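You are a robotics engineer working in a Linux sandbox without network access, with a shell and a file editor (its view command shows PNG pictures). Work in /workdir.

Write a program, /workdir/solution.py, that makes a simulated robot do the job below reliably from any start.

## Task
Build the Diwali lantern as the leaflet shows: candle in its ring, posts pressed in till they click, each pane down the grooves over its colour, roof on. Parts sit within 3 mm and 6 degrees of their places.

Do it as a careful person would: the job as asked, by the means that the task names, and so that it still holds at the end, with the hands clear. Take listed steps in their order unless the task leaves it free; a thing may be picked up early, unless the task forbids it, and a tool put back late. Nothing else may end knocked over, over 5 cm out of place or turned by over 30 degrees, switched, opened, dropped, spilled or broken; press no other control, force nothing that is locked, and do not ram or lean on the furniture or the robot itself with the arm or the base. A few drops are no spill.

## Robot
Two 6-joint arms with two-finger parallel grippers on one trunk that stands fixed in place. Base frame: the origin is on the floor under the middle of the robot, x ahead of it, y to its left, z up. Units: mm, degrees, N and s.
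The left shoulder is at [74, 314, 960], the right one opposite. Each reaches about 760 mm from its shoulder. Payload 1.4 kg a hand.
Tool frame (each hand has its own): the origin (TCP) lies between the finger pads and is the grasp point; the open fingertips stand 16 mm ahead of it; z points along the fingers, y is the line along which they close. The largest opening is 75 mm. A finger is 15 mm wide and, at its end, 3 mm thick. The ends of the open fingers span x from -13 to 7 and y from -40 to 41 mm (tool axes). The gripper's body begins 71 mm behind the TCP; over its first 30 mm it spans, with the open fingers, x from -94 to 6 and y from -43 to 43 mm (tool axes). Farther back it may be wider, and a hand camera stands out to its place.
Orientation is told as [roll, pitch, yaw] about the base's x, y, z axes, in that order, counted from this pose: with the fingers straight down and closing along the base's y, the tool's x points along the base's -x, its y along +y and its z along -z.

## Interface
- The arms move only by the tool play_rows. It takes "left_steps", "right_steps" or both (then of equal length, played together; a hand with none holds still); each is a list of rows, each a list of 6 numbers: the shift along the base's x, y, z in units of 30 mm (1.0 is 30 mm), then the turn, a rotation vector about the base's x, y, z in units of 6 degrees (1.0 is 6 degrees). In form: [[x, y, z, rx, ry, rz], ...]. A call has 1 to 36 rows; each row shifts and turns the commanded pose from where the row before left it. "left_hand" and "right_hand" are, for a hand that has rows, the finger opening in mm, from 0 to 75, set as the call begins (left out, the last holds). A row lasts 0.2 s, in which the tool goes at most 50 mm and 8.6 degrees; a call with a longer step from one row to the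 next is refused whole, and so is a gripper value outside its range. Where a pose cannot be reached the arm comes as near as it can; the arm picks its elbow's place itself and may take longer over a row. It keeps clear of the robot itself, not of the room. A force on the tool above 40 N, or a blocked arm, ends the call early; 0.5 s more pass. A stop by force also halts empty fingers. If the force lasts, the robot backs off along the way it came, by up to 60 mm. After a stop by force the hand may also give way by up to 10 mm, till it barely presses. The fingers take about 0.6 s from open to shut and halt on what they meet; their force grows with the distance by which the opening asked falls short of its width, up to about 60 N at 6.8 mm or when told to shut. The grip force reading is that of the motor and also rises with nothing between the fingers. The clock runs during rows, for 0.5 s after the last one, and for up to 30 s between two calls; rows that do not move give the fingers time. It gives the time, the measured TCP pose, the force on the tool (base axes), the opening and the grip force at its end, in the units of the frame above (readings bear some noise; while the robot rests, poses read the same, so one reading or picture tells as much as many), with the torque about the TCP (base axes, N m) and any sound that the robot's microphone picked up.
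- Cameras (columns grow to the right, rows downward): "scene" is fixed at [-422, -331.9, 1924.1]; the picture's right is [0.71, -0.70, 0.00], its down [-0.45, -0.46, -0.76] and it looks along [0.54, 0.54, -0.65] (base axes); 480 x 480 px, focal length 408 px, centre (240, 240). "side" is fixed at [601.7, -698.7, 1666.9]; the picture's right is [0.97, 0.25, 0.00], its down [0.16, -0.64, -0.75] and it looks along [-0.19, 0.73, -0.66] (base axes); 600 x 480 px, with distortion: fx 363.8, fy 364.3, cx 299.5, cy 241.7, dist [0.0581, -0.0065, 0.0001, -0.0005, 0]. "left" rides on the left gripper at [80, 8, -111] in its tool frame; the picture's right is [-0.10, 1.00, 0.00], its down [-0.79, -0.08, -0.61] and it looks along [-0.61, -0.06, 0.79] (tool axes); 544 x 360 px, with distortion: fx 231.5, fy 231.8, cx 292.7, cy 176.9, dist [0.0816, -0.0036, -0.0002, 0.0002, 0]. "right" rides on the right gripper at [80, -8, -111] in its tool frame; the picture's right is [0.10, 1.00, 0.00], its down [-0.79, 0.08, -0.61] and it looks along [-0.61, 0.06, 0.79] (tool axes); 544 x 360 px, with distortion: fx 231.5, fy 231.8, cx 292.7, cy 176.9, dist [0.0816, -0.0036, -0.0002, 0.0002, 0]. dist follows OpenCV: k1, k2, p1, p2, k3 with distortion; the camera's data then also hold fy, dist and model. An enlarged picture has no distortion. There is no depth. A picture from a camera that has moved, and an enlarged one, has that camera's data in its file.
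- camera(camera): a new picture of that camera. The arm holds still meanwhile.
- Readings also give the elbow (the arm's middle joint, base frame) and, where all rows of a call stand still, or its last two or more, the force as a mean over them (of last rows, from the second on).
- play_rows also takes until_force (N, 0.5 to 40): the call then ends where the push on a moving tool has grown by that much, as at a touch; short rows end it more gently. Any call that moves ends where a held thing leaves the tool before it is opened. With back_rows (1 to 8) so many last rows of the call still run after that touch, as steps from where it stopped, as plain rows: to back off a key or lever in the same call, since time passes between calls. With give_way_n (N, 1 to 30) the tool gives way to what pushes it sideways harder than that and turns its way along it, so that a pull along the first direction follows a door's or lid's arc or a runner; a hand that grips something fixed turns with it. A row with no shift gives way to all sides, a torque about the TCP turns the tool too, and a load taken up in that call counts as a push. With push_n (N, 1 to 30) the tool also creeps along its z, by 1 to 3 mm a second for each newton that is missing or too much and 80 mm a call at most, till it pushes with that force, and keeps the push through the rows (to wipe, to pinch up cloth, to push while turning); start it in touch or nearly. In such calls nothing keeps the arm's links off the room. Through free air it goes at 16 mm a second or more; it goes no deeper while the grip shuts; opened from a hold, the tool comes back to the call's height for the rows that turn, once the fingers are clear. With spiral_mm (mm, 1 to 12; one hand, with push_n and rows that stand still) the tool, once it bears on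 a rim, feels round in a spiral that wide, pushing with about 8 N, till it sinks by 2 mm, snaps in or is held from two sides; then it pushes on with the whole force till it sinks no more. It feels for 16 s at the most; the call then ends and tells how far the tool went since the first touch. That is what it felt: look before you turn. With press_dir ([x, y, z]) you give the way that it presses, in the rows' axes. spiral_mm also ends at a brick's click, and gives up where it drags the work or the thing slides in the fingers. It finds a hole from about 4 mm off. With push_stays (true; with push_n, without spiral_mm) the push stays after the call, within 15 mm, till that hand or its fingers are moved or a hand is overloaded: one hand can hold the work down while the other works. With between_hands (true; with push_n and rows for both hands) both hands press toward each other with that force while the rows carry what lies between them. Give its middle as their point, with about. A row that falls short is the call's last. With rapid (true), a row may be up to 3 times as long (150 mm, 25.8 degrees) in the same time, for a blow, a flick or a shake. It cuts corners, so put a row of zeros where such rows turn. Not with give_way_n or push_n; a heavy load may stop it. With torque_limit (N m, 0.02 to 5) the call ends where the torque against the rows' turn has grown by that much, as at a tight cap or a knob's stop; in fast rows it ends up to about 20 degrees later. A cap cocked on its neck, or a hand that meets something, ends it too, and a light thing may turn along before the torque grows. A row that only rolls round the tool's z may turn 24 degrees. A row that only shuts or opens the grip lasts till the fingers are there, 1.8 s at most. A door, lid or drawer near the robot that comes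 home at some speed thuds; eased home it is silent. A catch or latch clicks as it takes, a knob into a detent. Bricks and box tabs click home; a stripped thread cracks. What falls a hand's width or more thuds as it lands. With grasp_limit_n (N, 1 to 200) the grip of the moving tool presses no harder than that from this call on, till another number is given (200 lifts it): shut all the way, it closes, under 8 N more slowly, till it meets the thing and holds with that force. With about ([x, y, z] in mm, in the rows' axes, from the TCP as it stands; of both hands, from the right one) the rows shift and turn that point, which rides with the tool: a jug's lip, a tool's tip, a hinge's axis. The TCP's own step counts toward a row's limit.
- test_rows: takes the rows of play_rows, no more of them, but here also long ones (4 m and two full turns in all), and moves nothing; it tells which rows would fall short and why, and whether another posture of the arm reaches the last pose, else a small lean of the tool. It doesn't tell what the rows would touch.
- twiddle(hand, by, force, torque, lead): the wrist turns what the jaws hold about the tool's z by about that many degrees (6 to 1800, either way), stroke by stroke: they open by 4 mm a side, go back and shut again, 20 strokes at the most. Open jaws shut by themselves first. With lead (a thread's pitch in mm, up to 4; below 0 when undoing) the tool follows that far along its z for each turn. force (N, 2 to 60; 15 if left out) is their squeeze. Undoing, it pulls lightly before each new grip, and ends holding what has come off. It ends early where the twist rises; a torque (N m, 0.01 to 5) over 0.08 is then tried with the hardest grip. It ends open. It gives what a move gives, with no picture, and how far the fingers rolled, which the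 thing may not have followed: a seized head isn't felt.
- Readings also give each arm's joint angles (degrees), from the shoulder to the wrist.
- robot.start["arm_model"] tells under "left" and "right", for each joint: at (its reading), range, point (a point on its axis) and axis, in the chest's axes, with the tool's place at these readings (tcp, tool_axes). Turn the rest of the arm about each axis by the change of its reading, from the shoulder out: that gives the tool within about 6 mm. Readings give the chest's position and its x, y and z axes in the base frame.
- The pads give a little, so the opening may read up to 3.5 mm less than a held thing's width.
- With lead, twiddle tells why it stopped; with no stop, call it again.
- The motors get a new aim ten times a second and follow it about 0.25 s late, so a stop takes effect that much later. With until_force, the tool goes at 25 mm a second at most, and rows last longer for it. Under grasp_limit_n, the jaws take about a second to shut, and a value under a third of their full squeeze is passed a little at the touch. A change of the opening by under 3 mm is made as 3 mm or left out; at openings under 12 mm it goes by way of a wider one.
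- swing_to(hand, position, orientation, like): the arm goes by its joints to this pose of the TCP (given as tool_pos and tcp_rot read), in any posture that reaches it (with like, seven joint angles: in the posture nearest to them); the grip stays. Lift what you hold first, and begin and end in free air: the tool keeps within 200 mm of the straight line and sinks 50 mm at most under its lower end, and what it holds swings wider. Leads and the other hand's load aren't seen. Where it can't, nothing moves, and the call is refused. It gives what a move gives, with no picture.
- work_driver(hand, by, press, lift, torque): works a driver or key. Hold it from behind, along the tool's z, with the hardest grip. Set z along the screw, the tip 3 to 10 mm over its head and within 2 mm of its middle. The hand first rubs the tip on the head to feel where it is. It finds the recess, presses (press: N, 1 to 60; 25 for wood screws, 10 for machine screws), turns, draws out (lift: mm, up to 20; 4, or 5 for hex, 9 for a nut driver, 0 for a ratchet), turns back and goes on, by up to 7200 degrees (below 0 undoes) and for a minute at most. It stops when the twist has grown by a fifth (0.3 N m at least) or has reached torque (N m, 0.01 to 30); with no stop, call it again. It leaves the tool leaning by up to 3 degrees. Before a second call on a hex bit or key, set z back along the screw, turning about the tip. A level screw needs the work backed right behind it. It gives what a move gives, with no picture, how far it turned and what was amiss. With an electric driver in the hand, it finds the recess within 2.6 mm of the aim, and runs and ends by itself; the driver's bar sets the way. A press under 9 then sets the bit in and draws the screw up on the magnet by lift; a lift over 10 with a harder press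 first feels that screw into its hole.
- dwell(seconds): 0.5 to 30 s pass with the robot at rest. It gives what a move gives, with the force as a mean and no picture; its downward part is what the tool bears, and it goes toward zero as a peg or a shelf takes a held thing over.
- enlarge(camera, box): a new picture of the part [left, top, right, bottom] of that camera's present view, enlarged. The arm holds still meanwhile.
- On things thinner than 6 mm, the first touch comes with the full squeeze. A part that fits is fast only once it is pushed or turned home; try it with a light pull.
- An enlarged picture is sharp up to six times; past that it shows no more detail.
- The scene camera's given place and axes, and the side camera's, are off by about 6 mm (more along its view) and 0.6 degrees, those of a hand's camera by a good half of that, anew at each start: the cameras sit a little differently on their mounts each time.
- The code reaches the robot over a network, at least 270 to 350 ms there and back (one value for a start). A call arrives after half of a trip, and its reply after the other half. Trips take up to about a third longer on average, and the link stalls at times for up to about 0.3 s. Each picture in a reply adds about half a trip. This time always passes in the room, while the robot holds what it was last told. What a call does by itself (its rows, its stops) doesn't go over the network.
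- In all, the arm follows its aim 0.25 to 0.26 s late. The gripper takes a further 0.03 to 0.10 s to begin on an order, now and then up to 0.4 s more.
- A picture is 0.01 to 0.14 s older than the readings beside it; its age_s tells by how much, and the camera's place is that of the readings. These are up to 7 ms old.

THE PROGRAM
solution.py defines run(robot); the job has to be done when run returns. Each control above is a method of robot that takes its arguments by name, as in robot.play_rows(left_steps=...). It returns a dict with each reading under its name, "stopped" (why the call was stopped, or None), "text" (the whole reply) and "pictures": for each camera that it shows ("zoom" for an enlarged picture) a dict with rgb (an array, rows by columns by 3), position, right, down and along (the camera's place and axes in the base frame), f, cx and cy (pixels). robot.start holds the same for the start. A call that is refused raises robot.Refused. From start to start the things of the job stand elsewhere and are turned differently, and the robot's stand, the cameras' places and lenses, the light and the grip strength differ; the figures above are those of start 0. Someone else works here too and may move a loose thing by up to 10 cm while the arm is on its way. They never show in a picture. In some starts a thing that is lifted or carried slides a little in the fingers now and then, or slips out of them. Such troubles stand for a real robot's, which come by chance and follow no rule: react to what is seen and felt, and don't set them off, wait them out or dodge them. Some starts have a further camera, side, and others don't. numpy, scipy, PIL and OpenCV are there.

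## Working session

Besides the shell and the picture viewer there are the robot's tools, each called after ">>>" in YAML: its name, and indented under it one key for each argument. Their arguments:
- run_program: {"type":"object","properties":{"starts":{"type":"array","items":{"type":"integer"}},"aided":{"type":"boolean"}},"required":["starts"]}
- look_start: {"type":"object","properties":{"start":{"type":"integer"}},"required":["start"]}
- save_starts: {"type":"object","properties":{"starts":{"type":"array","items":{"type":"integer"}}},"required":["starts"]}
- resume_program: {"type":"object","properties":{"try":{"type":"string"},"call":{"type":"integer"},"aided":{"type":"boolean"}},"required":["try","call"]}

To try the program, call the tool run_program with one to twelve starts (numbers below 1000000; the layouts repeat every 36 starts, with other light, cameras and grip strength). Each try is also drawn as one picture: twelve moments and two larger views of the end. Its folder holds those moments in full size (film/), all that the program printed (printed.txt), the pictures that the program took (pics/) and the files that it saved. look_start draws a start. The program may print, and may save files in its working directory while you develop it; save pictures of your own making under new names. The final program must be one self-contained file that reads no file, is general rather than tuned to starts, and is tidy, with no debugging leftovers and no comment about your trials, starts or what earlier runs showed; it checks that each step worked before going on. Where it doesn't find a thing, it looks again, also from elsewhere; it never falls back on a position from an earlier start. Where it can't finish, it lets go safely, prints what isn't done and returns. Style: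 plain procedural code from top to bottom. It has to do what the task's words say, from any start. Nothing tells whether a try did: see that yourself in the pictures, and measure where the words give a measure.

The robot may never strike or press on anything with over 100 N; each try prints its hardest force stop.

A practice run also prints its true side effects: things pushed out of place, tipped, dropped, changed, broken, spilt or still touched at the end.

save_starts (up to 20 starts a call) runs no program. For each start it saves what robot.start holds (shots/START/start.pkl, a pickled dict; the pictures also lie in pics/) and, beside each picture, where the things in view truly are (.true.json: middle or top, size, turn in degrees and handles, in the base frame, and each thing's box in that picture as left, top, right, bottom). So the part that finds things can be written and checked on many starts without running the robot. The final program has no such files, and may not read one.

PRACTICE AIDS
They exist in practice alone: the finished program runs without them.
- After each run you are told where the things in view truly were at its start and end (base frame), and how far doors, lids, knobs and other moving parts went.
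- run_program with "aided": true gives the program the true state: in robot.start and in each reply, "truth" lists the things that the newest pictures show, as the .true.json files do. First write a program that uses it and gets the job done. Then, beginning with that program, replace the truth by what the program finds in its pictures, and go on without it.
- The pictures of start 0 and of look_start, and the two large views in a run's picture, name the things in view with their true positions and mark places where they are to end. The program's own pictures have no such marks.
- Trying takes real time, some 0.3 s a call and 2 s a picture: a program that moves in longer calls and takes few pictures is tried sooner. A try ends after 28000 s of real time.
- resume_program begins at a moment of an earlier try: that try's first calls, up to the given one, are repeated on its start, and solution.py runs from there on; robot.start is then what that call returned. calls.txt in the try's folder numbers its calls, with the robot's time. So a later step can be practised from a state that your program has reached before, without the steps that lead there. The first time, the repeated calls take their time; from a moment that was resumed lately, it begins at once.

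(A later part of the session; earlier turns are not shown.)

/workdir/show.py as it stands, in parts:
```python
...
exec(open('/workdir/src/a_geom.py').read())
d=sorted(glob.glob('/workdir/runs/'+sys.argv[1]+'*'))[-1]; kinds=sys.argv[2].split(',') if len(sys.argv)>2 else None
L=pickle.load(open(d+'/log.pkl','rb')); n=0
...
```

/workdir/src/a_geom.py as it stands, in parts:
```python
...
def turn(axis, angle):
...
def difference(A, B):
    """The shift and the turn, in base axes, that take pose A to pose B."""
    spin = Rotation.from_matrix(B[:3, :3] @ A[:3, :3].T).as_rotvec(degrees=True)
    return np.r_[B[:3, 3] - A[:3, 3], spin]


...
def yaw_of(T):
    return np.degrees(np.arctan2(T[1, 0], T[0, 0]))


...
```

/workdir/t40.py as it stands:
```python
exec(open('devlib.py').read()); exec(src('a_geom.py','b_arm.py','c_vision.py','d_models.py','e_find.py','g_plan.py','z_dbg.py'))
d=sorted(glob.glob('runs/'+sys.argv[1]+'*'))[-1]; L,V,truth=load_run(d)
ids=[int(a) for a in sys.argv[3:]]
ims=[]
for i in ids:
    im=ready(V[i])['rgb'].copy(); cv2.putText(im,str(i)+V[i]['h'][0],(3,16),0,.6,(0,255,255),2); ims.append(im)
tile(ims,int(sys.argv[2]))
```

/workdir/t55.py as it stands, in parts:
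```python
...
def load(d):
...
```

```bash
cd /workdir; python show.py 026_start10 standing,plan,retry,land,play,carried 55 100; echo; python show.py 026_start12 standing,plan,retry,held,land,play,carried,press,entry 55 75;  python show.py 026_start12 standing,plan,retry,held,land,play,carried,press,entry,fused 215 250
```

```text
56 play right t89 [ 287.5 -431.8 1000.9] F [-0.2  0.3  0.5] w 75.0 None []
56 plan base (24.7, 'left', 5, np.float64(-15.4553061297536)) P(446.5 65.6 766.0 y-0.8 l0.0) P(435.4 3.5 766.0 y-26.0 l0.0)
57 play left t100 [446.4  66.1 814.9] F [-4.4  2.4  0. ] w 63.9 None []
58 standing base 26 P(446.5 65.6 766.0 y-0.8 l0.0) P(446.4 66.9 765.3 y-0.7 l0.1) 0.91
59 play left t104 [448.6  66.8 783.5] F [ 0.4 -0.7 -0.1] w 63.9 None []
59 land left 23.50 False [ 2.6 -0.2  1.6 -0.3 -0.   0.3] [ 0.2  0.3 -0.9  0.5 -0.2 -0.1] [0. 0. 0. 0. 0. 0.] [1 0 0 0 1 1] [-29.5  54.7 -21.   51.9   2.3 -17.5] [ 0.   2.   1.9 -3.9  0.   0. ]
60 play left t106 [447.8  66.9 782.4] F [-2.  -0.1  1.8] w 45.3 None []
61 play left t108 [446.9  67.2 784.5] F [ -3.4   0.9 -12. ] w 45.3 None []
62 play left t110 [447.1  67.1 784.8] F [ -1.8  -0.4 -12.8] w 45.3 None []
63 play left t111 [446.5  68.6 785.8] F [ -1.6   1.6 -14.4] w 45.3 None []
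64 play left t112 [447.8  67.2 789.1] F [ -0.2  -1.4 -16.2] w 45.3 None []
65 play left t114 [447.1  67.4 789.7] F [ -0.2  -0.1 -16.2] w 45.3 None []
66 play left t116 [437.3   1.4 793.4] F [ -5.4   4.5 -15.1] w 45.3 None []
67 play left t119 [437.5   0.1 783.8] F [-1.2  0.4  2. ] w 45.3 None []
67 carried P(436.4 0.9 766.0 y-26.3 l0.0) 12
68 play left t121 [437.4  -0.3 783.8] F [-3.4  3.9  0.4] w 45.3 None []
69 play left t123 [437.6  -2.4 783. ] F [ 1.2 -1.5  1.9] w 64.2 None []
70 play left t124 [436.4  -2.9 802.7] F [ 1.   0.  -0.8] w 64.2 None []
71 standing base 27 P(436.4 0.9 766.0 y-26.3 l0.0) P(436.3 0.7 766.7 y-26.5 l0.2) 0.91
72 play left t130 [ 291.6  427.7 1000.8] F [2.3 1.5 0.5] w 75.0 None []
72 plan candle 14.94 left 20 15
73 play left t134 [429.1 356.7 842.4] F [-1.3  0.3  0.8] w 66.3 None []
74 standing candle 28 P(431.0 359.0 752.0 y0.0 l0.0) P(430.4 361.1 752.2 y0.3 l0.4) 0.81
75 play left t138 [427.4 359.7 782.1] F [-0.1 -0.6  1.3] w 66.3 None []
75 land left 51 True [ 0.2 -0.4 -0.2 -0.2  0.4 -0.1] [ 0.   0.3 -0.5  0.7 -0.2  0.1] [0. 0. 0. 0. 0. 0.] [1 0 0 0 1 1] [ 9.8 27.9 27.9 14.7  3.2 -9.5] [  0.    6.8   4.  -10.8   0.    0. ]
76 play left t140 [427.2 360.2 781.4] F [-0.8  1.   1.4] w 36.3 None []
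77 play left t142 [425.8 361.1 814.9] F [-0.9 -0.1 -2.5] w 36.3 None []
78 play left t144 [425.6 359.2 930.3] F [-0.1 -0.2 -2.7] w 36.3 None []
80 play right t148 [ 391.8 -226.2  992.1] F [0.1 0.8 0.8] w 75.0 None []
81 play left t152 [433.4  -0.1 877.8] F [ 1.3 -2.1  0.9] w 36.3 None []
83 play left t155 [433.1   4.3 812.4] F [-1.5  1.1  0.3] w 36.3 None []
83 land left 8 True [-1.6  2.2 -2.8  0.7  0.5  0.2] [-0.   0.4 -0.1  0.5  0.3 -0.1] [-0.  -0.2  0.3 -0.4  0.1 -0.1] [1 1 1 0 1 1] [-37.5  44.2  -9.2  35.9  -0.2  -0.7] [ 0.   0.   0.  -1.4  0.   0. ]
86 play left t159 [437.6   4.8 812.6] F [-0.7  1.   0.6] w 36.3 None []
86 land left 8 True [ 0.8  0.8 -2.  -0.1  0.1 -0.1] [ 0.2  0.2  0.1 -0.3 -0.2  0.2] [-0.  -0.3  0.5 -0.9 -0.1 -0. ] [1 1 1 0 1 1] [-37.2  43.9  -8.3  34.8  -0.3  -0.7] [ 0.   0.   0.  -1.4  0.   0. ]
89 play left t162 [439.7   2.2 803.9] F [-1.9  1.3  5.2] w 36.3 None []
90 play left t179 [440.    3.8 803.2] F [-3.7  0.1  5.2] w 36.3 None []
91 play left t180 [436.2   8.5 805.7] F [-1.  -0.6 -0.8] w 36.3 None []
92 play left t183 [434.   15.9 804.6] F [-1.1  0.6  0.3] w 36.3 None []
92 land left 8 True [ -2.7  11.7 -10.1   0.1  -0.1   0.1] [ 0.9 -1.   4.3 -3.3 -0.1  0.8] [-0.1 -0.3  0.5 -0.9  0.1 -0.1] [1 1 1 0 1 1] [-37.2  44.1  -8.7  35.3  -0.4  -0.5] [ 0.   0.   0.  -1.4  0.   0. ]
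92 retry a move was cut short: the hand met something
93 play left t185 [434.4  17.6 804.4] F [ 0.2 -1.3  6.6] w 36.3 None []
94 play left t188 [434.5  28.6 918.8] F [ 0.7 -0.2 -1.1] w 36.3 None []
95 play right t189 [ 392.2 -223.6  992.4] F [-2.1 -0.9 -0.6] w 75.0 None []
96 play right t191 [ 391.9 -221.4  991.2] F [ 0.5 -1.4 -0.6] w 75.0 None []
97 play right t193 [ 283.8 -169.9  994.8] F [2.3 0.6 1.9] w 75.0 None []
98 play left t195 [437.8  14.3 866.3] F [-0.1  0.   0.8] w 36.3 None []
100 play left t198 [435.3  17.1 805.2] F [-1.   1.6 -0.3] w 36.3 None []
100 land left 8 True [-1.5 13.  -9.1 -0.1 -0.   0.2] [ 1.2 -1.2  4.4 -3.2 -0.4  0.9] [-0.1 -0.3  0.5 -0.9  0.1 -0.1] [1 1 1 0 1 1] [-37.2  44.8 -10.   36.6  -0.4  -0.5] [ 0.   0.   0.  -1.4  0.   0. ]
100 retry a move was cut short: the hand met something

56 play right t85 [ 287.1 -429.2  999. ] F [-1.5  1.9 -0.9] w 74.9 None []
56 plan base (np.float64(23.744119470303232), 'left', 5, np.float64(-22.76591032118161)) P(496.1 53.5 771.3 y53.3 l0.0) P(378.6 25.3 771.3 y40.6 l0.0)
57 play left t96 [494.5  52.5 822.2] F [-4.6  1.7 -0.6] w 64.0 None []
58 standing base 26 P(496.1 53.5 771.3 y53.3 l0.0) P(507.9 53.4 769.9 y53.1 l0.3) 0.86
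59 play left t100 [505.5  53.3 819.6] F [-4.2  2.2  0.4] w 64.0 None []
60 standing base 27 P(507.9 53.4 769.9 y53.1 l0.0) P(511.3 52.4 770.4 y52.9 l0.5) 0.88
61 play left t103 [508.5  52.  788.3] F [-1.7  0.8  0.4] w 64.0 None []
61 land left 23.50 False [-2.5 -0.2  1.4  0.2  0.4 -0.1] [-0.1 -0.3  0.4  0.4 -0.  -0.1] [0. 0. 0. 0. 0. 0.] [1 0 0 0 1 1] [-28.4  73.8 -60.1  66.9   3.2 -56.1] [ 0.  -1.6  8.7 -7.   0.   0. ]
62 play left t105 [508.5  52.4 789.7] F [ 2.2 -2.3  0.9] w 46.5 None []
63 play left t107 [508.6  52.3 791.3] F [-2.1  0.7 -7.6] w 46.5 None []
64 play left t109 [508.3  52.6 792.6] F [ -2.2  -0.4 -12.4] w 46.5 None []
65 play left t110 [508.4  52.7 793. ] F [ -2.5   0.6 -14.3] w 46.5 None []
66 play left t112 [510.7  52.2 798.6] F [ -2.1   2.1 -14.9] w 46.5 None []
67 play left t115 [390.2  23.7 793.6] F [  4.9  -2.8 -12.8] w 45.1 None []
68 play left t118 [384.5  23.2 789.9] F [ 3.9 -2.5 -1.2] w 45.1 None []
68 carried P(387.7 24.0 771.4 y40.8 l0.0) 10
69 play left t119 [385.4  23.4 789.6] F [ 2.8 -1.1 -0.4] w 45.1 None []
70 play left t121 [383.7  23.6 789.6] F [ 1.3 -1.6  0.3] w 64.4 None []
71 play left t123 [380.7  26.  810.8] F [ 0.4  1.1 -1.3] w 64.4 None []
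72 standing base 28 P(387.7 24.0 771.4 y40.8 l0.0) P(394.3 26.5 770.0 y33.2 l0.2) 0.85
73 play left t128 [288.5 430.2 998.4] F [ 1.7 -0.2  0.8] w 74.9 None []
73 plan candle 14.97 left 20 15
74 play left t132 [380.2 390.6 844.5] F [-2.1 -0.2  0.2] w 65.1 None []
75 standing candle 29 P(386.0 392.0 757.3 y0.0 l0.0) P(381.1 396.9 756.1 y0.5 l0.6) 0.80
215 play left t388 [325.9  31.1 865.5] F [ 0.9 -0.6  0.8] w 19.2 None []
215 land left 8 True [ 0.7  3.3 -6.   0.6  0.   0.2] [ 0.2  0.5  0.7 -0.8  0.4  0.2] [-0.1 -0.5  0.1  0.1  0.2 -0.2] [1 1 0 0 1 1] [-48.9  19.5  16.1  29.8   5.5 -18.3] [ 0.   0.   1.1 -1.7  0.   0. ]
217 held post 76 P(327.0 31.5 783.7 y33.5 l0.6) P(326.7 31.6 783.5 y33.4 l0.8) 0.77
217 fused post [ 4.7  6.7 11.7  1.5  0.2  0. ] [0.1 0.2 0.3 0.2 0.2 0.5]
218 play left t392 [322.5  24.4 873.1] F [-0.4 -0.3 -0.2] w 19.2 None []
218 land left 8 True [-1.9 -0.  -1.8  0.3  0.1  0.1] [-0.3  0.2  0.2  0.1  0.2 -0.3] [-0.3 -0.6  0.   0.  -0.1 -0.3] [1 1 0 0 1 1] [-49.5  18.8  16.4  29.2   6.2 -18.9] [ 0.   0.   1.1 -1.7  0.   0. ]
220 held post 78 P(324.6 23.8 791.2 y33.4 l0.6) P(324.5 24.0 791.1 y33.7 l0.6) 0.72
220 fused post [-1.4  1.3 19.4  0.4 -0.1  0.3] [0.1 0.2 0.3 0.2 0.2 0.5]
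221 play left t396 [324.2  23.9 873.8] F [ 0.3  0.6 -0.4] w 19.2 None []
221 land left 8 True [-0.3 -0.6 -0.9  0.1 -0.2  0.1] [-0.2  0.1  0.1 -0.2  0.3 -0.2] [-0.1 -0.6  0.1 -0.2 -0.2 -0.1] [1 1 0 0 1 1] [-49.4  18.8  16.5  29.1   6.  -18.7] [ 0.   0.   1.1 -1.7  0.   0. ]
223 held post 80 P(326.6 23.1 791.9 y33.5 l0.9) P(326.7 23.1 792.0 y33.3 l1.1) 0.71
223 fused post [ 0.2 -0.2 20.5 -0.1 -0.2  0. ] [0.1 0.2 0.3 0.2 0.2 0.5]
224 play left t399 [324.   23.5 854.9] F [1.2 0.2 2. ] w 19.2 None []
224 entry post -0.42 [-0.5 -0.5  1.6  0.2 -0.2 -0. ]
225 play left t403 [323.2  23.4 853. ] F [ 0.4 -2.   9.4] w 19.2 None []
225 press 6 -0.30 
226 play left t406 [321.6  23.7 850.1] F [-2.5  0.7 14.9] w 19.2 None ['heard: snap']
226 press 12 -3.22 heard: snap
227 play left t407 [323.9  24.2 853. ] F [-1.  1.  5.] w 19.2 None []
228 play left t409 [324.9  23.2 850.9] F [ 0.  -0.7  1. ] w 46.2 None []
229 play left t411 [325.3  25.5 907.4] F [ 1.2 -1.8 -1.1] w 46.2 None []
230 play left t412 [325.8  27.2 934.2] F [-0.2 -1.  -1. ] w 74.9 None []
231 plan post 14.82 left 20 300
232 play left t416 [523.1 220.  911.4] F [0.8 0.1 0.5] w 45.8 None []
233 standing post 83 P(523.4 218.9 771.3 y31.9 l0.0) P(525.2 219.5 768.9 y32.0 l0.7) 0.79
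234 play left t420 [523.7 219.7 851.7] F [-0.2  0.1  1.5] w 45.8 None []
234 land left 50 True [ 3.1 -2.   2.1 -0.3 -1.  -0.2] [-0.1 -0.3  0.2 -0.9 -0.2  0. ] [ 0.  -0.6  0.  -0.1 -0.3  0. ] [1 0 0 0 1 1] [-11.3  38.5  -7.8  33.7  -7.4  17.9] [  0.    2.5   7.5 -10.    0.    0. ]
235 play left t422 [523.6 220.4 851.2] F [-0.9  0.6  1.8] w 19.2 None []
236 play left t424 [521.3 220.9 881.7] F [ 0.5  0.1 -1.5] w 19.2 None []
237 play left t426 [521.9 221.6 977.7] F [-0.2 -0.5  0.5] w 0.0 stopped in row 5 (left hand): the held thing left the tool; the commanded pose is now the measured one []
237 retry a move was cut short: stopped in row 5 (left hand): the held thing left the tool; the commanded pose is now the measured one
238 play left t428 [522.4 223.  977.8] F [-0.6  0.3  0.6] w 0.0 None []
239 play left t429 [522.2 224.3 977.7] F [-1.5 -0.8 -1.4] w 0.0 None []
240 play left t431 [522.1 224.3 978.6] F [-2.3  0.4 -2.1] w 46.5 None []
241 play left t433 [ 520.2  225.  1008.7] F [-2.6  1.  -1.9] w 46.5 None []
242 play left t434 [ 519.7  225.  1010.2] F [ 5.5 -1.5  2.7] w 46.5 None []
243 play right t436 [ 277.4 -200.4 1000. ] F [-0.3 -0.4 -0.1] w 74.9 None []
244 play right t438 [ 279.6 -201.1 1002.2] F [1.8 0.7 1.7] w 74.9 None []
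245 play left t440 [ 356.4  280.2 1031. ] F [ 2.6 -0.2  1.2] w 74.9 None []
247 play left t442 [ 358.5  211.8 1030. ] F [-1.6  1.6 -3. ] w 74.9 None []
249 play left t444 [ 358.5  141.5 1029.6] F [-2.5  2.6 -2.8] w 74.9 None []
```

```bash
cd /workdir && python show.py 026_start1 plan,retry,entry,fused,land 330 470 | cut -c1-220 | head -120
```

```text
(no output)
```

```bash
cd /workdir && sed -i "s#d=sorted(glob.glob('/workdir/runs/'+sys.argv\[1\]+'\*'))\[-1\]#d=sorted(glob.glob('/workdir/runs/'+sys.argv[1]+'*'))[0]#" show.py && sed -i "s#+'\*'))\[-1\]#+'*'))[0]#" t40.py t5[0-3].py; python show.py 026_start1 plan,retry,entry,fused,land 380 490 | cut -c1-200 | head -90; python - <<'E'
import pickle,glob
for d in sorted(glob.glob('runs/026*')):
    L=pickle.load(open(d+'/log.pkl','rb'))
    for i,l in enumerate(L):
        if l['kind']=='spiral':
            p=L[i-1]; print(d,l['a']); print('\n'.join(x for x in p['r']['text'].splitlines() if not x.startswith(('left_','right_','chest'))))
E
python - <<'E'
import pickle
s=pickle.load(open('/workdir/shots/0/start.pkl','rb')); print(s['arm_model']['left'])
E
```

```text
384 land right 8 True [ 1.1 -0.7 -5.3 -0.3  0.9 -0.2] [-0.3  1.  -0.9  0.8  0.5  0.1] [-0.3  0.1  0.5 -0.9  0.6 -0.7] [1 1 0 0 1 1] [ 54.6  43.5 -38.3  64.4 -47.6  62.2] [ 0.   0.   2.7 -2.2  0.   0. 
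386 fused pane [ -3.    2.6 113.3  -0.6   0.5   0. ] [0.3 0.2 0.2 0.3 0.3 0.5]
387 land right 8 True [-0.1  0.8  0.7 -0.1  0.2 -0.3] [ 0.1  0.9 -1.9  1.6 -0.1  0.6] [-0.1 -0.5  0.9 -1.4  0.3 -0.8] [1 1 0 0 1 1] [ 54.1  42.8 -37.6  64.2 -47.2  61.8] [ 0.   0.   2.7 -2.2  0.   0. 
389 fused pane [ -0.9   0.5 121.5   0.1   0.3  -0.2] [0.3 0.2 0.2 0.3 0.3 0.5]
390 land right 8 True [1.4 1.4 2.  0.3 0.1 0.1] [-0.1  0.4 -1.2  0.4  0.3 -0.2] [-0.2 -0.9  1.4 -1.9  0.3 -1.2] [1 1 0 0 1 1] [ 54.1  43.1 -38.2  64.7 -47.5  61.9] [ 0.   0.   2.7 -2.2  0.   0. ]
392 fused pane [  0.5   1.8 123.4   0.3   0.2  -0.1] [0.3 0.2 0.2 0.3 0.4 0.5]
393 land right 8 True [-1.6 -0.9 -0.3 -0.2  0.4 -0.1] [ 0.   0.1 -0.2  0.8  0.1  0.3] [-0.1 -1.1  1.9 -1.9  0.2 -1.1] [1 1 0 0 1 1] [ 54.1  42.8 -37.5  64.1 -47.4  61.5] [ 0.   0.   2.6 -2.2  0.   0. 
395 fused pane [ -1.3  -2.5 120.6  -0.4   0.2   0. ] [0.3 0.2 0.2 0.3 0.4 0.5]
396 land right 8 True [ 0.8  0.1  2.6  0.1 -0.1  0.1] [-0.1  0.1 -0.7  0.4  0.  -0.2] [-0.1 -1.2  2.1 -2.4  0.1 -1.2] [1 1 0 0 1 1] [ 54.1  42.8 -37.7  64.3 -47.4  61.7] [ 0.   0.   2.7 -2.2  0.   0. 
398 fused pane [  1.1  -0.2 123.5   0.1  -0.1  -0.1] [0.3 0.2 0.2 0.3 0.3 0.5]
399 entry pane -0.99 [ 0.5  0.5 98.   0.1  0.  -0.2]
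405 plan pane 14.79 right 35 0
408 land right 42 True [ 1.6  0.4  8.  -0.3 -0.9  0.2] [ 0.1 -0.8 -0.1  0.  -0.5 -0.5] [-0.1 -1.2  2.1 -2.3  0.1 -1.1] [1 0 0 0 1 1] [ 24.3  53.5 -28.5  32.5 -13.5  20. ] [ 0.   1.7  6.5 -8.2  0.   0.
416 land right 8 True [ 1.1 -0.9 -1.7 -0.2 -0.5  0.1] [-0.  -0.4  1.2 -1.  -0.4 -0.4] [-0.2 -0.9  1.7 -1.8  0.4 -0.9] [1 1 0 0 1 1] [ 48.3  40.5 -37.3  50.9  -2.4   2.5] [ 0.   0.   2.8 -2.2  0.   0. 
418 fused pane [ -2.2  -4.4 121.3  -0.7  -0.5  -0.4] [0.6 0.2 0.6 0.3 0.7 0.9]
419 land right 8 True [ 0.9 -0.8  0.8 -0.  -0.1  0.1] [-0.1 -0.1 -0.   0.  -0.  -0.2] [-0.2 -0.8  1.3 -1.4  0.6 -0.7] [1 1 0 0 1 1] [ 48.4  41.8 -39.   51.7  -2.1   2.4] [ 0.   0.   2.9 -2.3  0.   0. 
421 fused pane [ -0.2  -0.9 122.   -0.1  -0.2  -0.1] [0.6 0.2 0.6 0.3 0.7 0.9]
422 entry pane 10.58 [ -0.4  -0.9 109.6   0.8  -0.6  -0.2]
424 land right 8 True [-0.8  2.2  1.9  0.2 -0.2  0.1] [ 0.3  0.1 -0.4  0.1 -0.2  0.1] [-0.1 -0.7  1.2 -1.3  0.6 -0.5] [1 1 0 0 1 1] [ 48.4  41.6 -38.7  51.5  -2.1   2.2] [ 0.   0.   2.9 -2.3  0.   0. 
426 fused pane [  0.6   3.  123.4  -0.2  -0.7  -0.2] [0.6 0.2 0.6 0.4 0.8 0.9]
427 land right 8 True [-0.5 -0.3 -2.2 -0.3  0.4 -0.1] [ 0.   0.4 -0.5  0.5 -0.   0.1] [-0.3 -0.7  1.1 -1.1  0.7 -0.6] [1 1 0 0 1 1] [ 48.2  42.6 -40.4  52.6  -1.7   2. ] [ 0.   0.   3.  -2.4  0.   0. 
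429 fused pane [ -1.1  -0.5 118.5   0.    0.7   0.1] [0.6 0.2 0.6 0.3 0.7 0.9]
430 land right 8 True [-1.2  1.8  0.3  0.3 -0.1  0.2] [ 0.2 -0.2  0.4 -0.4  0.1  0.1] [-0.3 -1.   1.6 -1.6  0.7 -0.7] [1 1 0 0 1 1] [ 48.4  42.1 -39.7  52.1  -1.9   2.2] [ 0.   0.   3.  -2.3  0.   0. 
432 fused pane [ -0.1   4.  120.7   0.1   0.1   0.2] [0.6 0.2 0.6 0.3 0.7 0.9]
433 land right 8 True [ 0.  -1.7  4.1 -0.2 -0.2 -0.1] [-0.  -0.2 -0.6  0.8 -0.2 -0.1] [-0.4 -0.9  1.4 -1.3  0.7 -0.7] [1 1 0 0 1 1] [ 48.2  41.8 -39.   51.5  -1.8   2.1] [ 0.   0.   2.9 -2.3  0.   0. 
435 fused pane [ -0.8  -2.6 125.6  -0.1  -0.3  -0.2] [0.7 0.2 0.6 0.4 0.7 0.9]
436 land right 8 True [ 0.1  0.1  2.8  0.1 -0.1  0.1] [-0.   0.1 -0.8  0.6  0.1 -0.1] [-0.4 -0.6  1.1 -1.3  0.8 -0.7] [1 1 0 0 1 1] [ 48.4  42.2 -39.8  52.2  -1.9   2.1] [ 0.   0.   3.  -2.3  0.   0. 
438 fused pane [  0.6   0.7 123.5   0.    0.1   0.2] [0.6 0.2 0.6 0.4 0.7 0.9]
439 entry pane 11.11 [  0.1   0.9 110.1   0.7  -0.4   0.2]
441 land right 8 True [ 1.9 -0.9  2.2  0.3 -0.  -0.1] [-0.3  0.  -0.5  0.2  0.2 -0.1] [-0.3 -0.6  1.1 -1.3  0.8 -0.6] [1 1 0 0 1 1] [ 48.4  41.5 -38.6  51.3  -2.1   2.1] [ 0.   0.   2.9 -2.3  0.   0. 
443 fused pane [ -0.   -2.3 123.6   0.2   0.2   0.1] [0.7 0.2 0.6 0.4 0.7 0.9]
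444 land right 8 True [-1.6 -0.5  0.9 -0.   0.  -0.1] [ 0.1 -0.3  0.4  0.1 -0.1  0.2] [-0.2 -0.6  1.  -1.1  0.6 -0.6] [1 1 0 0 1 1] [ 48.5  41.2 -37.7  50.5  -2.3   2.3] [ 0.   0.   2.8 -2.2  0.   0. 
446 fused pane [ -1.4   1.3 121.7  -0.2   0.   -0. ] [0.6 0.2 0.6 0.3 0.7 0.9]
447 land right 8 True [-0.3 -0.3  1.4 -0.1 -0.   0. ] [ 0.  -0.  -0.3  0.4 -0.1 -0.1] [-0.2 -0.3  0.7 -1.   0.7 -0.7] [1 1 0 0 1 1] [ 48.4  41.1 -37.6  50.5  -2.2   2.4] [ 0.   0.   2.8 -2.2  0.   0. 
449 fused pane [ -1.   -0.2 122.5  -0.1   0.1  -0.2] [0.6 0.2 0.6 0.3 0.7 0.9]
450 land right 8 True [-0.9 -1.1 -0.4 -0.1  0.1  0.4] [-0.1 -0.3  0.6 -0.1  0.2 -0.3] [-0.3 -0.3  0.7 -1.1  0.8 -0.7] [1 1 0 0 1 1] [ 48.4  41.  -37.4  50.2  -2.    2.2] [ 0.   0.   2.8 -2.2  0.   0. 
452 fused pane [ -1.9   0.1 120.3  -0.1   0.3   0.5] [0.6 0.2 0.6 0.3 0.7 0.9]
453 land right 8 True [ 1.2  0.4  1.   0.   0.1 -0.3] [-0.1  0.6 -1.2  0.8 -0.   0.2] [-0.2 -0.1  0.4 -1.1  0.6 -0.5] [1 1 0 0 1 1] [ 48.4  40.7 -36.9  49.9  -2.1   2.4] [ 0.   0.   2.8 -2.2  0.   0. 
455 fused pane [  0.6   1.1 122.5   0.   -0.1  -0.1] [0.6 0.2 0.6 0.4 0.7 0.9]
456 entry pane 12.37 [ -0.8   2.2 111.4   0.7  -0.6   0. ]
458 land right 8 True [ 1.6 -0.4  2.3 -0.1 -0.2  0.1] [-0.1  0.3 -1.   0.6 -0.1 -0.3] [-0.2 -0.4  0.9 -1.4  0.6 -0.6] [1 1 0 0 1 1] [ 48.4  40.9 -37.1  50.   -2.3   2.4] [ 0.   0.   2.8 -2.2  0.   0. 
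460 fused pane [  1.3  -2.4 122.9  -0.2  -0.2   0.2] [0.6 0.2 0.6 0.4 0.8 0.9]
461 land right 8 True [ 1.4  0.8 -1.1  0.   0.1  0. ] [-0.1  0.6 -0.7  0.2  0.1 -0. ] [-0.1 -0.5  1.2 -1.5  0.7 -0.4] [1 1 0 0 1 1] [ 48.5  40.9 -37.4  50.2  -2.4   2.5] [ 0.   0.   2.8 -2.2  0.   0. 
463 fused pane [  1.1  -0.3 120.1   0.   -0.1  -0.2] [0.6 0.2 0.6 0.4 0.7 0.9]
464 land right 8 True [-1.   1.2  0.2  0.1  0.   0.1] [ 0.1  0.  -0.1 -0.   0.   0.1] [-0.1 -0.9  1.7 -1.8  0.6 -0.4] [1 1 0 0 1 1] [ 48.5  41.4 -38.2  50.8  -2.2   2.4] [ 0.   0.   2.9 -2.3  0.   0. 
466 fused pane [ -0.1   2.6 121.2  -0.    0.4   0.1] [0.6 0.2 0.6 0.3 0.7 0.9]
467 land right 8 True [ 1.6  0.2  5.7  0.3 -0.4 -0.1] [-0.1  0.1 -1.3  0.7 -0.1 -0.1] [-0.2 -0.9  1.6 -1.7  0.5 -0.5] [1 1 0 0 1 1] [ 48.4  40.5 -36.5  49.5  -2.1   2.4] [ 0.   0.   2.7 -2.2  0.   0. 
469 fused pane [  1.9  -0.9 126.8   0.   -0.4   0.3] [0.6 0.2 0.6 0.4 0.7 0.9]
470 land right 8 True [ 0.2 -0.4  0.9 -0.1  0.1 -0.1] [-0.   0.2 -0.7  0.6 -0.   0.1] [-0.1 -0.8  1.6 -1.4  0.6 -0.4] [1 1 0 0 1 1] [ 48.5  40.5 -36.5  49.4  -2.4   2.7] [ 0.   0.   2.7 -2.2  0.   0. 
472 fused pane [  0.1  -0.3 121.6  -0.   -0.1  -0.6] [0.6 0.2 0.6 0.4 0.8 0.9]
473 entry pane 9.22 [ -1.1  -0.7 108.2   0.8  -0.8  -0.6]
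474 retry the pane would not go in
482 land right 8 True [-1.   0.3 -0.3  0.1  0.  -0. ] [ 0.1 -0.2  0.4 -0.2 -0.   0.1] [-0.1 -0.9  1.8 -1.7  0.6 -0.5] [1 1 0 0 1 1] [ 48.6  40.9 -37.4  50.2  -2.8   3. ] [ 0.   0.   2.8 -2.2  0.   0. 
484 fused pane [ -1.6   1.6 121.5  -0.1  -0.6  -0.4] [0.4 0.2 0.4 0.3 0.5 0.6]
485 land right 8 True [-0.7 -0.6  1.3 -0.2  0.1  0.2] [ 0.   0.2 -0.7  0.8  0.  -0.2] [-0.1 -0.8  1.6 -1.6  0.6 -0.5] [1 1 0 0 1 1] [ 48.4  42.2 -39.5  51.8  -2.3   2.7] [ 0.   0.   3.  -2.3  0.   0. 
487 fused pane [ -1.8   0.  122.   -0.1   0.9   0.3] [0.4 0.2 0.4 0.3 0.5 0.6]
488 land right 8 True [ 0.5  0.4 -0.1  0.1 -0.4 -0.2] [ 0.1 -0.3  0.7 -0.7 -0.4  0.1] [-0.1 -0.9  1.8 -1.9  0.6 -0.4] [1 1 0 0 1 1] [ 48.5  40.9 -37.2  50.   -2.5   2.8] [ 0.   0.   2.8 -2.2  0.   0. 
490 fused pane [  1.1  -0.1 120.8  -0.1  -0.9  -0.2] [0.4 0.2 0.4 0.3 0.4 0.6]
runs/026_start1 ('candle', np.float64(2.252295143858305), array([-0.3113926 , -0.1604915 ,  1.25229514, -0.56416406, -0.05925859,
       -0.08821809]))
time_s: 170.5
left joints allow a turn about the tool's z of: [120.0, -120.0]
the left tool went since the first touch: [-1.4, 0.8, -5.9]
stopped in row 3 (left hand): it sank and bears again, or is held from two sides; the commanded pose is now the measured one
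runs/026_start10 ('candle', np.float64(8.580857897309443), array([ 3.36043369, -0.53960653,  7.5808579 , -2.96236184, -1.94357078,
       -0.8077271 ]))
time_s: 179.0
left joints allow a turn about the tool's z of: [120.0, -120.0]
the left tool went since the first touch: [-0.6, 0.0, -0.5]
runs/026_start12 ('candle', np.float64(2.068137407977815), array([-0.19813776, -0.33174785,  1.06813741,  0.08651944,  0.46704935,
       -0.24771741]))
time_s: 162.8
left joints allow a turn about the tool's z of: [120.0, -120.0]
the left tool went since the first touch: [-0.1, 0.0, -5.6]
stopped in row 3 (left hand): it sank and bears again, or is held from two sides; the commanded pose is now the measured one
runs/026_start9 ('candle', np.float64(2.249171390427705), array([-0.00603594,  0.01513652,  1.24917139, -0.21332801,  0.20949062,
       -0.09985396]))
time_s: 167.7
left joints allow a turn about the tool's z of: [130.0, -110.0]
the left tool went since the first touch: [-0.2, 0.2, -5.4]
stopped in row 3 (left hand): it sank and bears again, or is held from two sides; the commanded pose is now the measured one
{'at': [-43.67, 4.04, 0.0, 102.19, 73.54, 90.53, -43.39], 'range': [[-148.0, 173.0], [-88.0, 118.0], [0.0, 0.0], [2.0, 175.0], [-88.0, 88.0], [2.0, 178.0], [-118.0, 118.0]], 'point': [[60.0, 300.0, -40.9], [74.5, 313.8, 0.0], [74.5, 313.8, 0.0], [88.0, 326.6, 263.3], [270.3, 500.6, 252.4], [299.0, 528.1, 178.6], [270.3, 501.2, 143.1]], 'axis': [[0.0, 0.0, -1.0], [-0.6904, 0.7234, 0.0], [0.0, 0.0, 0.0], [-0.6904, 0.7234, 0.0], [-0.6904, 0.7234, 0.0], [0.7234, 0.6904, 0.0038], [0.0036, -0.0093, 1.0]], 'slides': [False, False, False, False, False, False, False], 'tcp': [225.8, 502.2, 12.3], 'tool_axes': [[-1.0, -0.0049, 0.0036], [-0.0048, 0.9999, 0.0093], [-0.0036, 0.0093,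 -1.0]]}
```

```bash
cd /workdir && cat > t67.py <<'E'
import pickle,glob,numpy as np,sys
np.set_printoptions(precision=1,suppress=True,linewidth=220)
exec(open('src/a_geom.py').read())
kind=sys.argv[1]
for r in sys.argv[2:]:
  for d in sorted(glob.glob('runs/'+r+'*')):
    try: L=pickle.load(open(d+'/log.pkl','rb'))
    except: continue
    for i,l in enumerate(L):
        if l['kind']=='entry' and l['a'][0]==kind:
            f=[x for x in L[:i] if x['kind']=='fused'][-1]; m=[x for x in L[:i] if x['kind']=='measure'][-2:]; p=[x for x in L[:i] if x['kind']=='play'][-2:]; la=[x for x in L[:i] if x['kind']=='land'][-1]
            h=p[1]['h']; dd=difference(p[0]['tool'],p[1]['tool']); yaw=yaw_of(m[0]['a'][2]); R=turn('z',-yaw)[:3,:3]
            sp=L[i+2]['a'][2][:3] if i+2<len(L) and L[i+2]['kind']=='spiral' else None
            print(d[5:],h[0],'%4.1f'%l['a'][1],'x',f['a'][1][[0,1,3,4,5]],'near',m[0]['a'][4][:3],'far',m[1]['a'][4][:3] if m[1]['a'][0]==kind else None,'drift',R@dd[:3],R@dd[3:],'F%.1f'%p[1]['r'][h+'_ft_force'][2],'sp',None if sp is None else R@sp)
E
python t67.py candle 01 02
```

```text
Traceback (most recent call last):
  File "/workdir/t67.py", line 11, in <module>
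    f=[x for x in L[:i] if x['kind']=='fused'][-1]; m=[x for x in L[:i] if x['kind']=='measure'][-2:]; p=[x for x in L[:i] if x['kind']=='play'][-2:]; la=[x for x in L[:i] if x['kind']=='land'][-1]
                                                                                                                                                          ~~~~~~~~~~~~~~~~~~~~~~~~~~~~~~~~~~~~~~~^^^^
IndexError: list index out of range
```

```bash
cd /workdir && sed -i "s/; la=\[x for x in L\[:i\] if x\['kind'\]=='land'\]\[-1\]//" t67.py && python t67.py candle 02
```

```text
Traceback (most recent call last):
  File "/workdir/t67.py", line 14, in <module>
    print(d[5:],h[0],'%4.1f'%l['a'][1],'x',f['a'][1][[0,1,3,4,5]],'near',m[0]['a'][4][:3],'far',m[1]['a'][4][:3] if m[1]['a'][0]==kind else None,'drift',R@dd[:3],R@dd[3:],'F%.1f'%p[1]['r'][h+'_ft_force'][2],'sp',None if sp is None else R@sp)
                                                                         ~~~~~~~~~~~~^^^^
IndexError: invalid index to scalar variable.
```

```bash
cd /workdir && sed -i "s/'near',m\[0\]\['a'\]\[4\]\[:3\],'far',m\[1\]\['a'\]\[4\]\[:3\] if m\[1\]\['a'\]\[0\]==kind else None/'near',g(m[0]),'far',g(m[1])/; s/^kind=sys.argv\[1\]/kind=sys.argv[1]; g=lambda m:[a for a in m['a'] if np.shape(a)==(6,)][0][:3]/" t67.py && python t67.py candle 021 023 026
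```

```text
021_start13 l  2.7 x [ 0.3 -0.1  0.1  0.   0.1] near [ 0.6 -0.  19.8] far [ 0.2 -1.  20.4] drift [ -0.2  -0.2 -18.2] [ 0.  -0.1  0. ] F-0.3 sp None
021_start15 l  8.0 x [ 0.1 -0.4 -0.1 -0.2  0.2] near [ 0.  -0.3 18.6] far [-0.2 -1.8 19.6] drift [  1.5  -0.  -11.4] [-0.1 -0.3  0. ] F3.8 sp None
021_start15 l  7.5 x [-0.8 -0.4  0.   0.4  0. ] near [-0.9 -0.3 17.8] far [-1.1 -1.9 18.9] drift [  1.9  -0.1 -11.2] [-0.1 -0.4  0. ] F3.9 sp None
021_start15 l  7.5 x [-0.9  0.1 -0.   0.1  0.1] near [-0.9  0.2 19.4] far [-1.2 -1.4 20.5] drift [  2.2  -0.6 -12.8] [-0.1 -0.5  0. ] F4.6 sp None
021_start15 l  7.6 x [ 0.2  0.5 -0.   0.1  0. ] near [ 0.2  0.6 19.7] far [-0.2 -1.  20.8] drift [  1.4  -0.9 -13. ] [-0.1 -0.3 -0. ] F4.5 sp None
021_start15 l  7.9 x [-0.5 -0.3  0.1  0.1  0.1] near [-0.7 -0.2 18.1] far [-0.8 -1.8 19.2] drift [  2.4  -0.5 -11.1] [-0.1 -0.4  0. ] F3.6 sp None
021_start25 l  7.3 x [ 0.6  1.3  0.2 -0.2  0.2] near [ 0.5  1.4 18.8] far [ 1.1 -0.4 19.9] drift [  0.3  -0.1 -12.3] [-0.1 -0.  -0. ] F4.0 sp None
021_start25 l  9.2 x [ 0.3 -0.3  0.  -0.2  0.1] near [ 0.3 -0.2 18.7] far [ 0.7 -1.6 19.5] drift [  2.9   0.9 -10.4] [ 0.1 -0.4  0.1] F4.6 sp None
021_start25 l  7.6 x [0.9 0.  0.1 0.2 0. ] near [ 0.7  0.1 17.7] far [ 1.2 -1.1 18.4] drift [  0.3   0.1 -11. ] [ 0.1 -0.2  0. ] F3.7 sp None
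021_start25 l  7.8 x [ 0.7 -0.3 -0.1  0.2 -0. ] near [ 0.6 -0.2 16.6] far [ 1.1 -1.6 17.6] drift [ 0.5  0.3 -9.7] [ 0.1 -0.2  0. ] F3.2 sp None
021_start25 l  7.4 x [-0.2  0.6 -0.1  0.3  0.1] near [-0.3  0.6 19.2] far [ 0.2 -0.6 19.9] drift [  1.2  -0.4 -12.6] [ 0.1 -0.4  0.1] F4.6 sp None
021_start27 l  1.9 x [-0.2 -0.6 -0.1 -0.2  0. ] near [-0.2 -0.6 17.9] far [ 1.  -1.1 18.9] drift [  0.5   1.  -17. ] [-0.  -0.  -0.1] F1.4 sp None
021_start29 l  2.3 x [-0.6 -0.4 -0.1 -0.1 -0.1] near [-0.5 -0.3 18. ] far [-0.6 -2.4 19.7] drift [  0.6  -0.1 -16.8] [-0.3 -0.1 -0.1] F0.1 sp None
021_start31 l  3.0 x [ 0.2  0.   0.1 -0.1  0.2] near [ 0.4  0.1 15.6] far [ 0.  -1.2 16.7] drift [  0.1  -0.4 -13.7] [-0.1 -0.3  0.1] F1.1 sp None
021_start4 l  8.3 x [ 0.  -0.1 -0.   0.   0.2] near [ 0.1 -0.1 17.4] far [-0.2  0.5 16.9] drift [  2.2  -0.  -10.2] [ 0.1 -0.3  0. ] F4.5 sp None
021_start4 l  7.4 x [ 0.  -0.6  0.  -0.  -0. ] near [ 0.1 -0.6 17.3] far [-0.1 -0.2 17. ] drift [  1.2   0.  -11. ] [ 0.2 -0.3  0. ] F4.7 sp None
021_start4 l  7.7 x [ 0.1 -0.9  0.1  0.1  0.2] near [ 0.1 -0.9 17.8] far [-0.1 -0.5 17.5] drift [  1.    0.9 -11.2] [ 0.2 -0.2  0. ] F4.8 sp None
021_start4 l  4.4 x [ 0.5  0.6  0.1 -0.2  0.1] near [ 0.6  0.6 19.1] far [ 0.3  1.1 18.7] drift [  0.4  -0.6 -15.7] [-0.1  0.1 -0. ] F1.0 sp None
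021_start8 l  7.3 x [0.4 0.7 0.1 0.  0.3] near [ 0.5  0.8 15.3] far [ 0.9 -2.2 17.8] drift [ 0.4 -0.5 -9. ] [-0.1 -0.4 -0.1] F3.0 sp None
021_start8 l  5.1 x [-1.   0.1 -0.2  0.4 -0.2] near [-1.   0.1 17.7] far [-0.5 -2.9 20.3] drift [  1.7  -0.1 -13.6] [ 0.2 -0.5  0.1] F0.2 sp None
021_start8 l  3.0 x [-0.   0.3  0.1 -0.3 -0.1] near [ 0.   0.4 17.8] far [ 0.4 -2.7 20.4] drift [  0.6  -0.2 -15.9] [-0.1 -0.1 -0. ] F0.9 sp None
023_start2 l  2.0 x [0.7 0.5 0.2 0.  0.1] near [ 0.7  0.3 18.3] far [ 0.5  0.6 18.4] drift [ -0.6  -1.1 -17.4] [-0.1  0.1 -0. ] F1.8 sp None
026_start1 l  7.6 x [ 0.1  1.3 -0.   0.1  0.2] near [ 0.2  1.3 16.3] far [ 0.8  0.6 17.2] drift [ 1.  -0.4 -9.8] [-0.1 -0.4 -0.1] F6.3 sp [-0.1 -0.3  1.3]
026_start10 l  9.2 x [ 0.3  1.1 -0.1 -0.1  0.1] near [ 0.3  1.1 16.9] far [ 0.3  1.1 16.8] drift [ 3.3  0.2 -8.7] [ 0.2 -0.5  0. ] F5.2 sp [2.3 2.5 7.6]
026_start12 l  6.7 x [-0.3  1.  -0.2  0.2 -0.1] near [-0.3  1.  16.6] far [-0.7  1.4 16.2] drift [  0.2  -0.6 -11. ] [ 0.  0. -0.] F5.1 sp [ 0.2 -0.3  1.1]
026_start2 l  4.0 x [-0.5  1.1  0.2  0.2 -0.2] near [-0.4  1.1 20.1] far [-0.1  0.6 20.7] drift [  1.1  -1.3 -17.2] [-0.2 -0.1 -0.1] F1.0 sp None
026_start5 l  1.6 x [ 0.4 -0.7  0.2 -0.  -0.1] near [ 0.4 -0.7 18.3] far [ 0.7 -0.9 18.6] drift [ -0.3   0.3 -17.8] [0.  0.  0.1] F3.4 sp None
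026_start9 l  7.2 x [-1.   0.6  0.2  0.1 -0. ] near [-0.9  0.7 18. ] far [-1.3  0.7 18. ] drift [  0.9  -0.  -12. ] [ 0.2 -0.5 -0.1] F3.7 sp [-0.  -0.   1.2]
```

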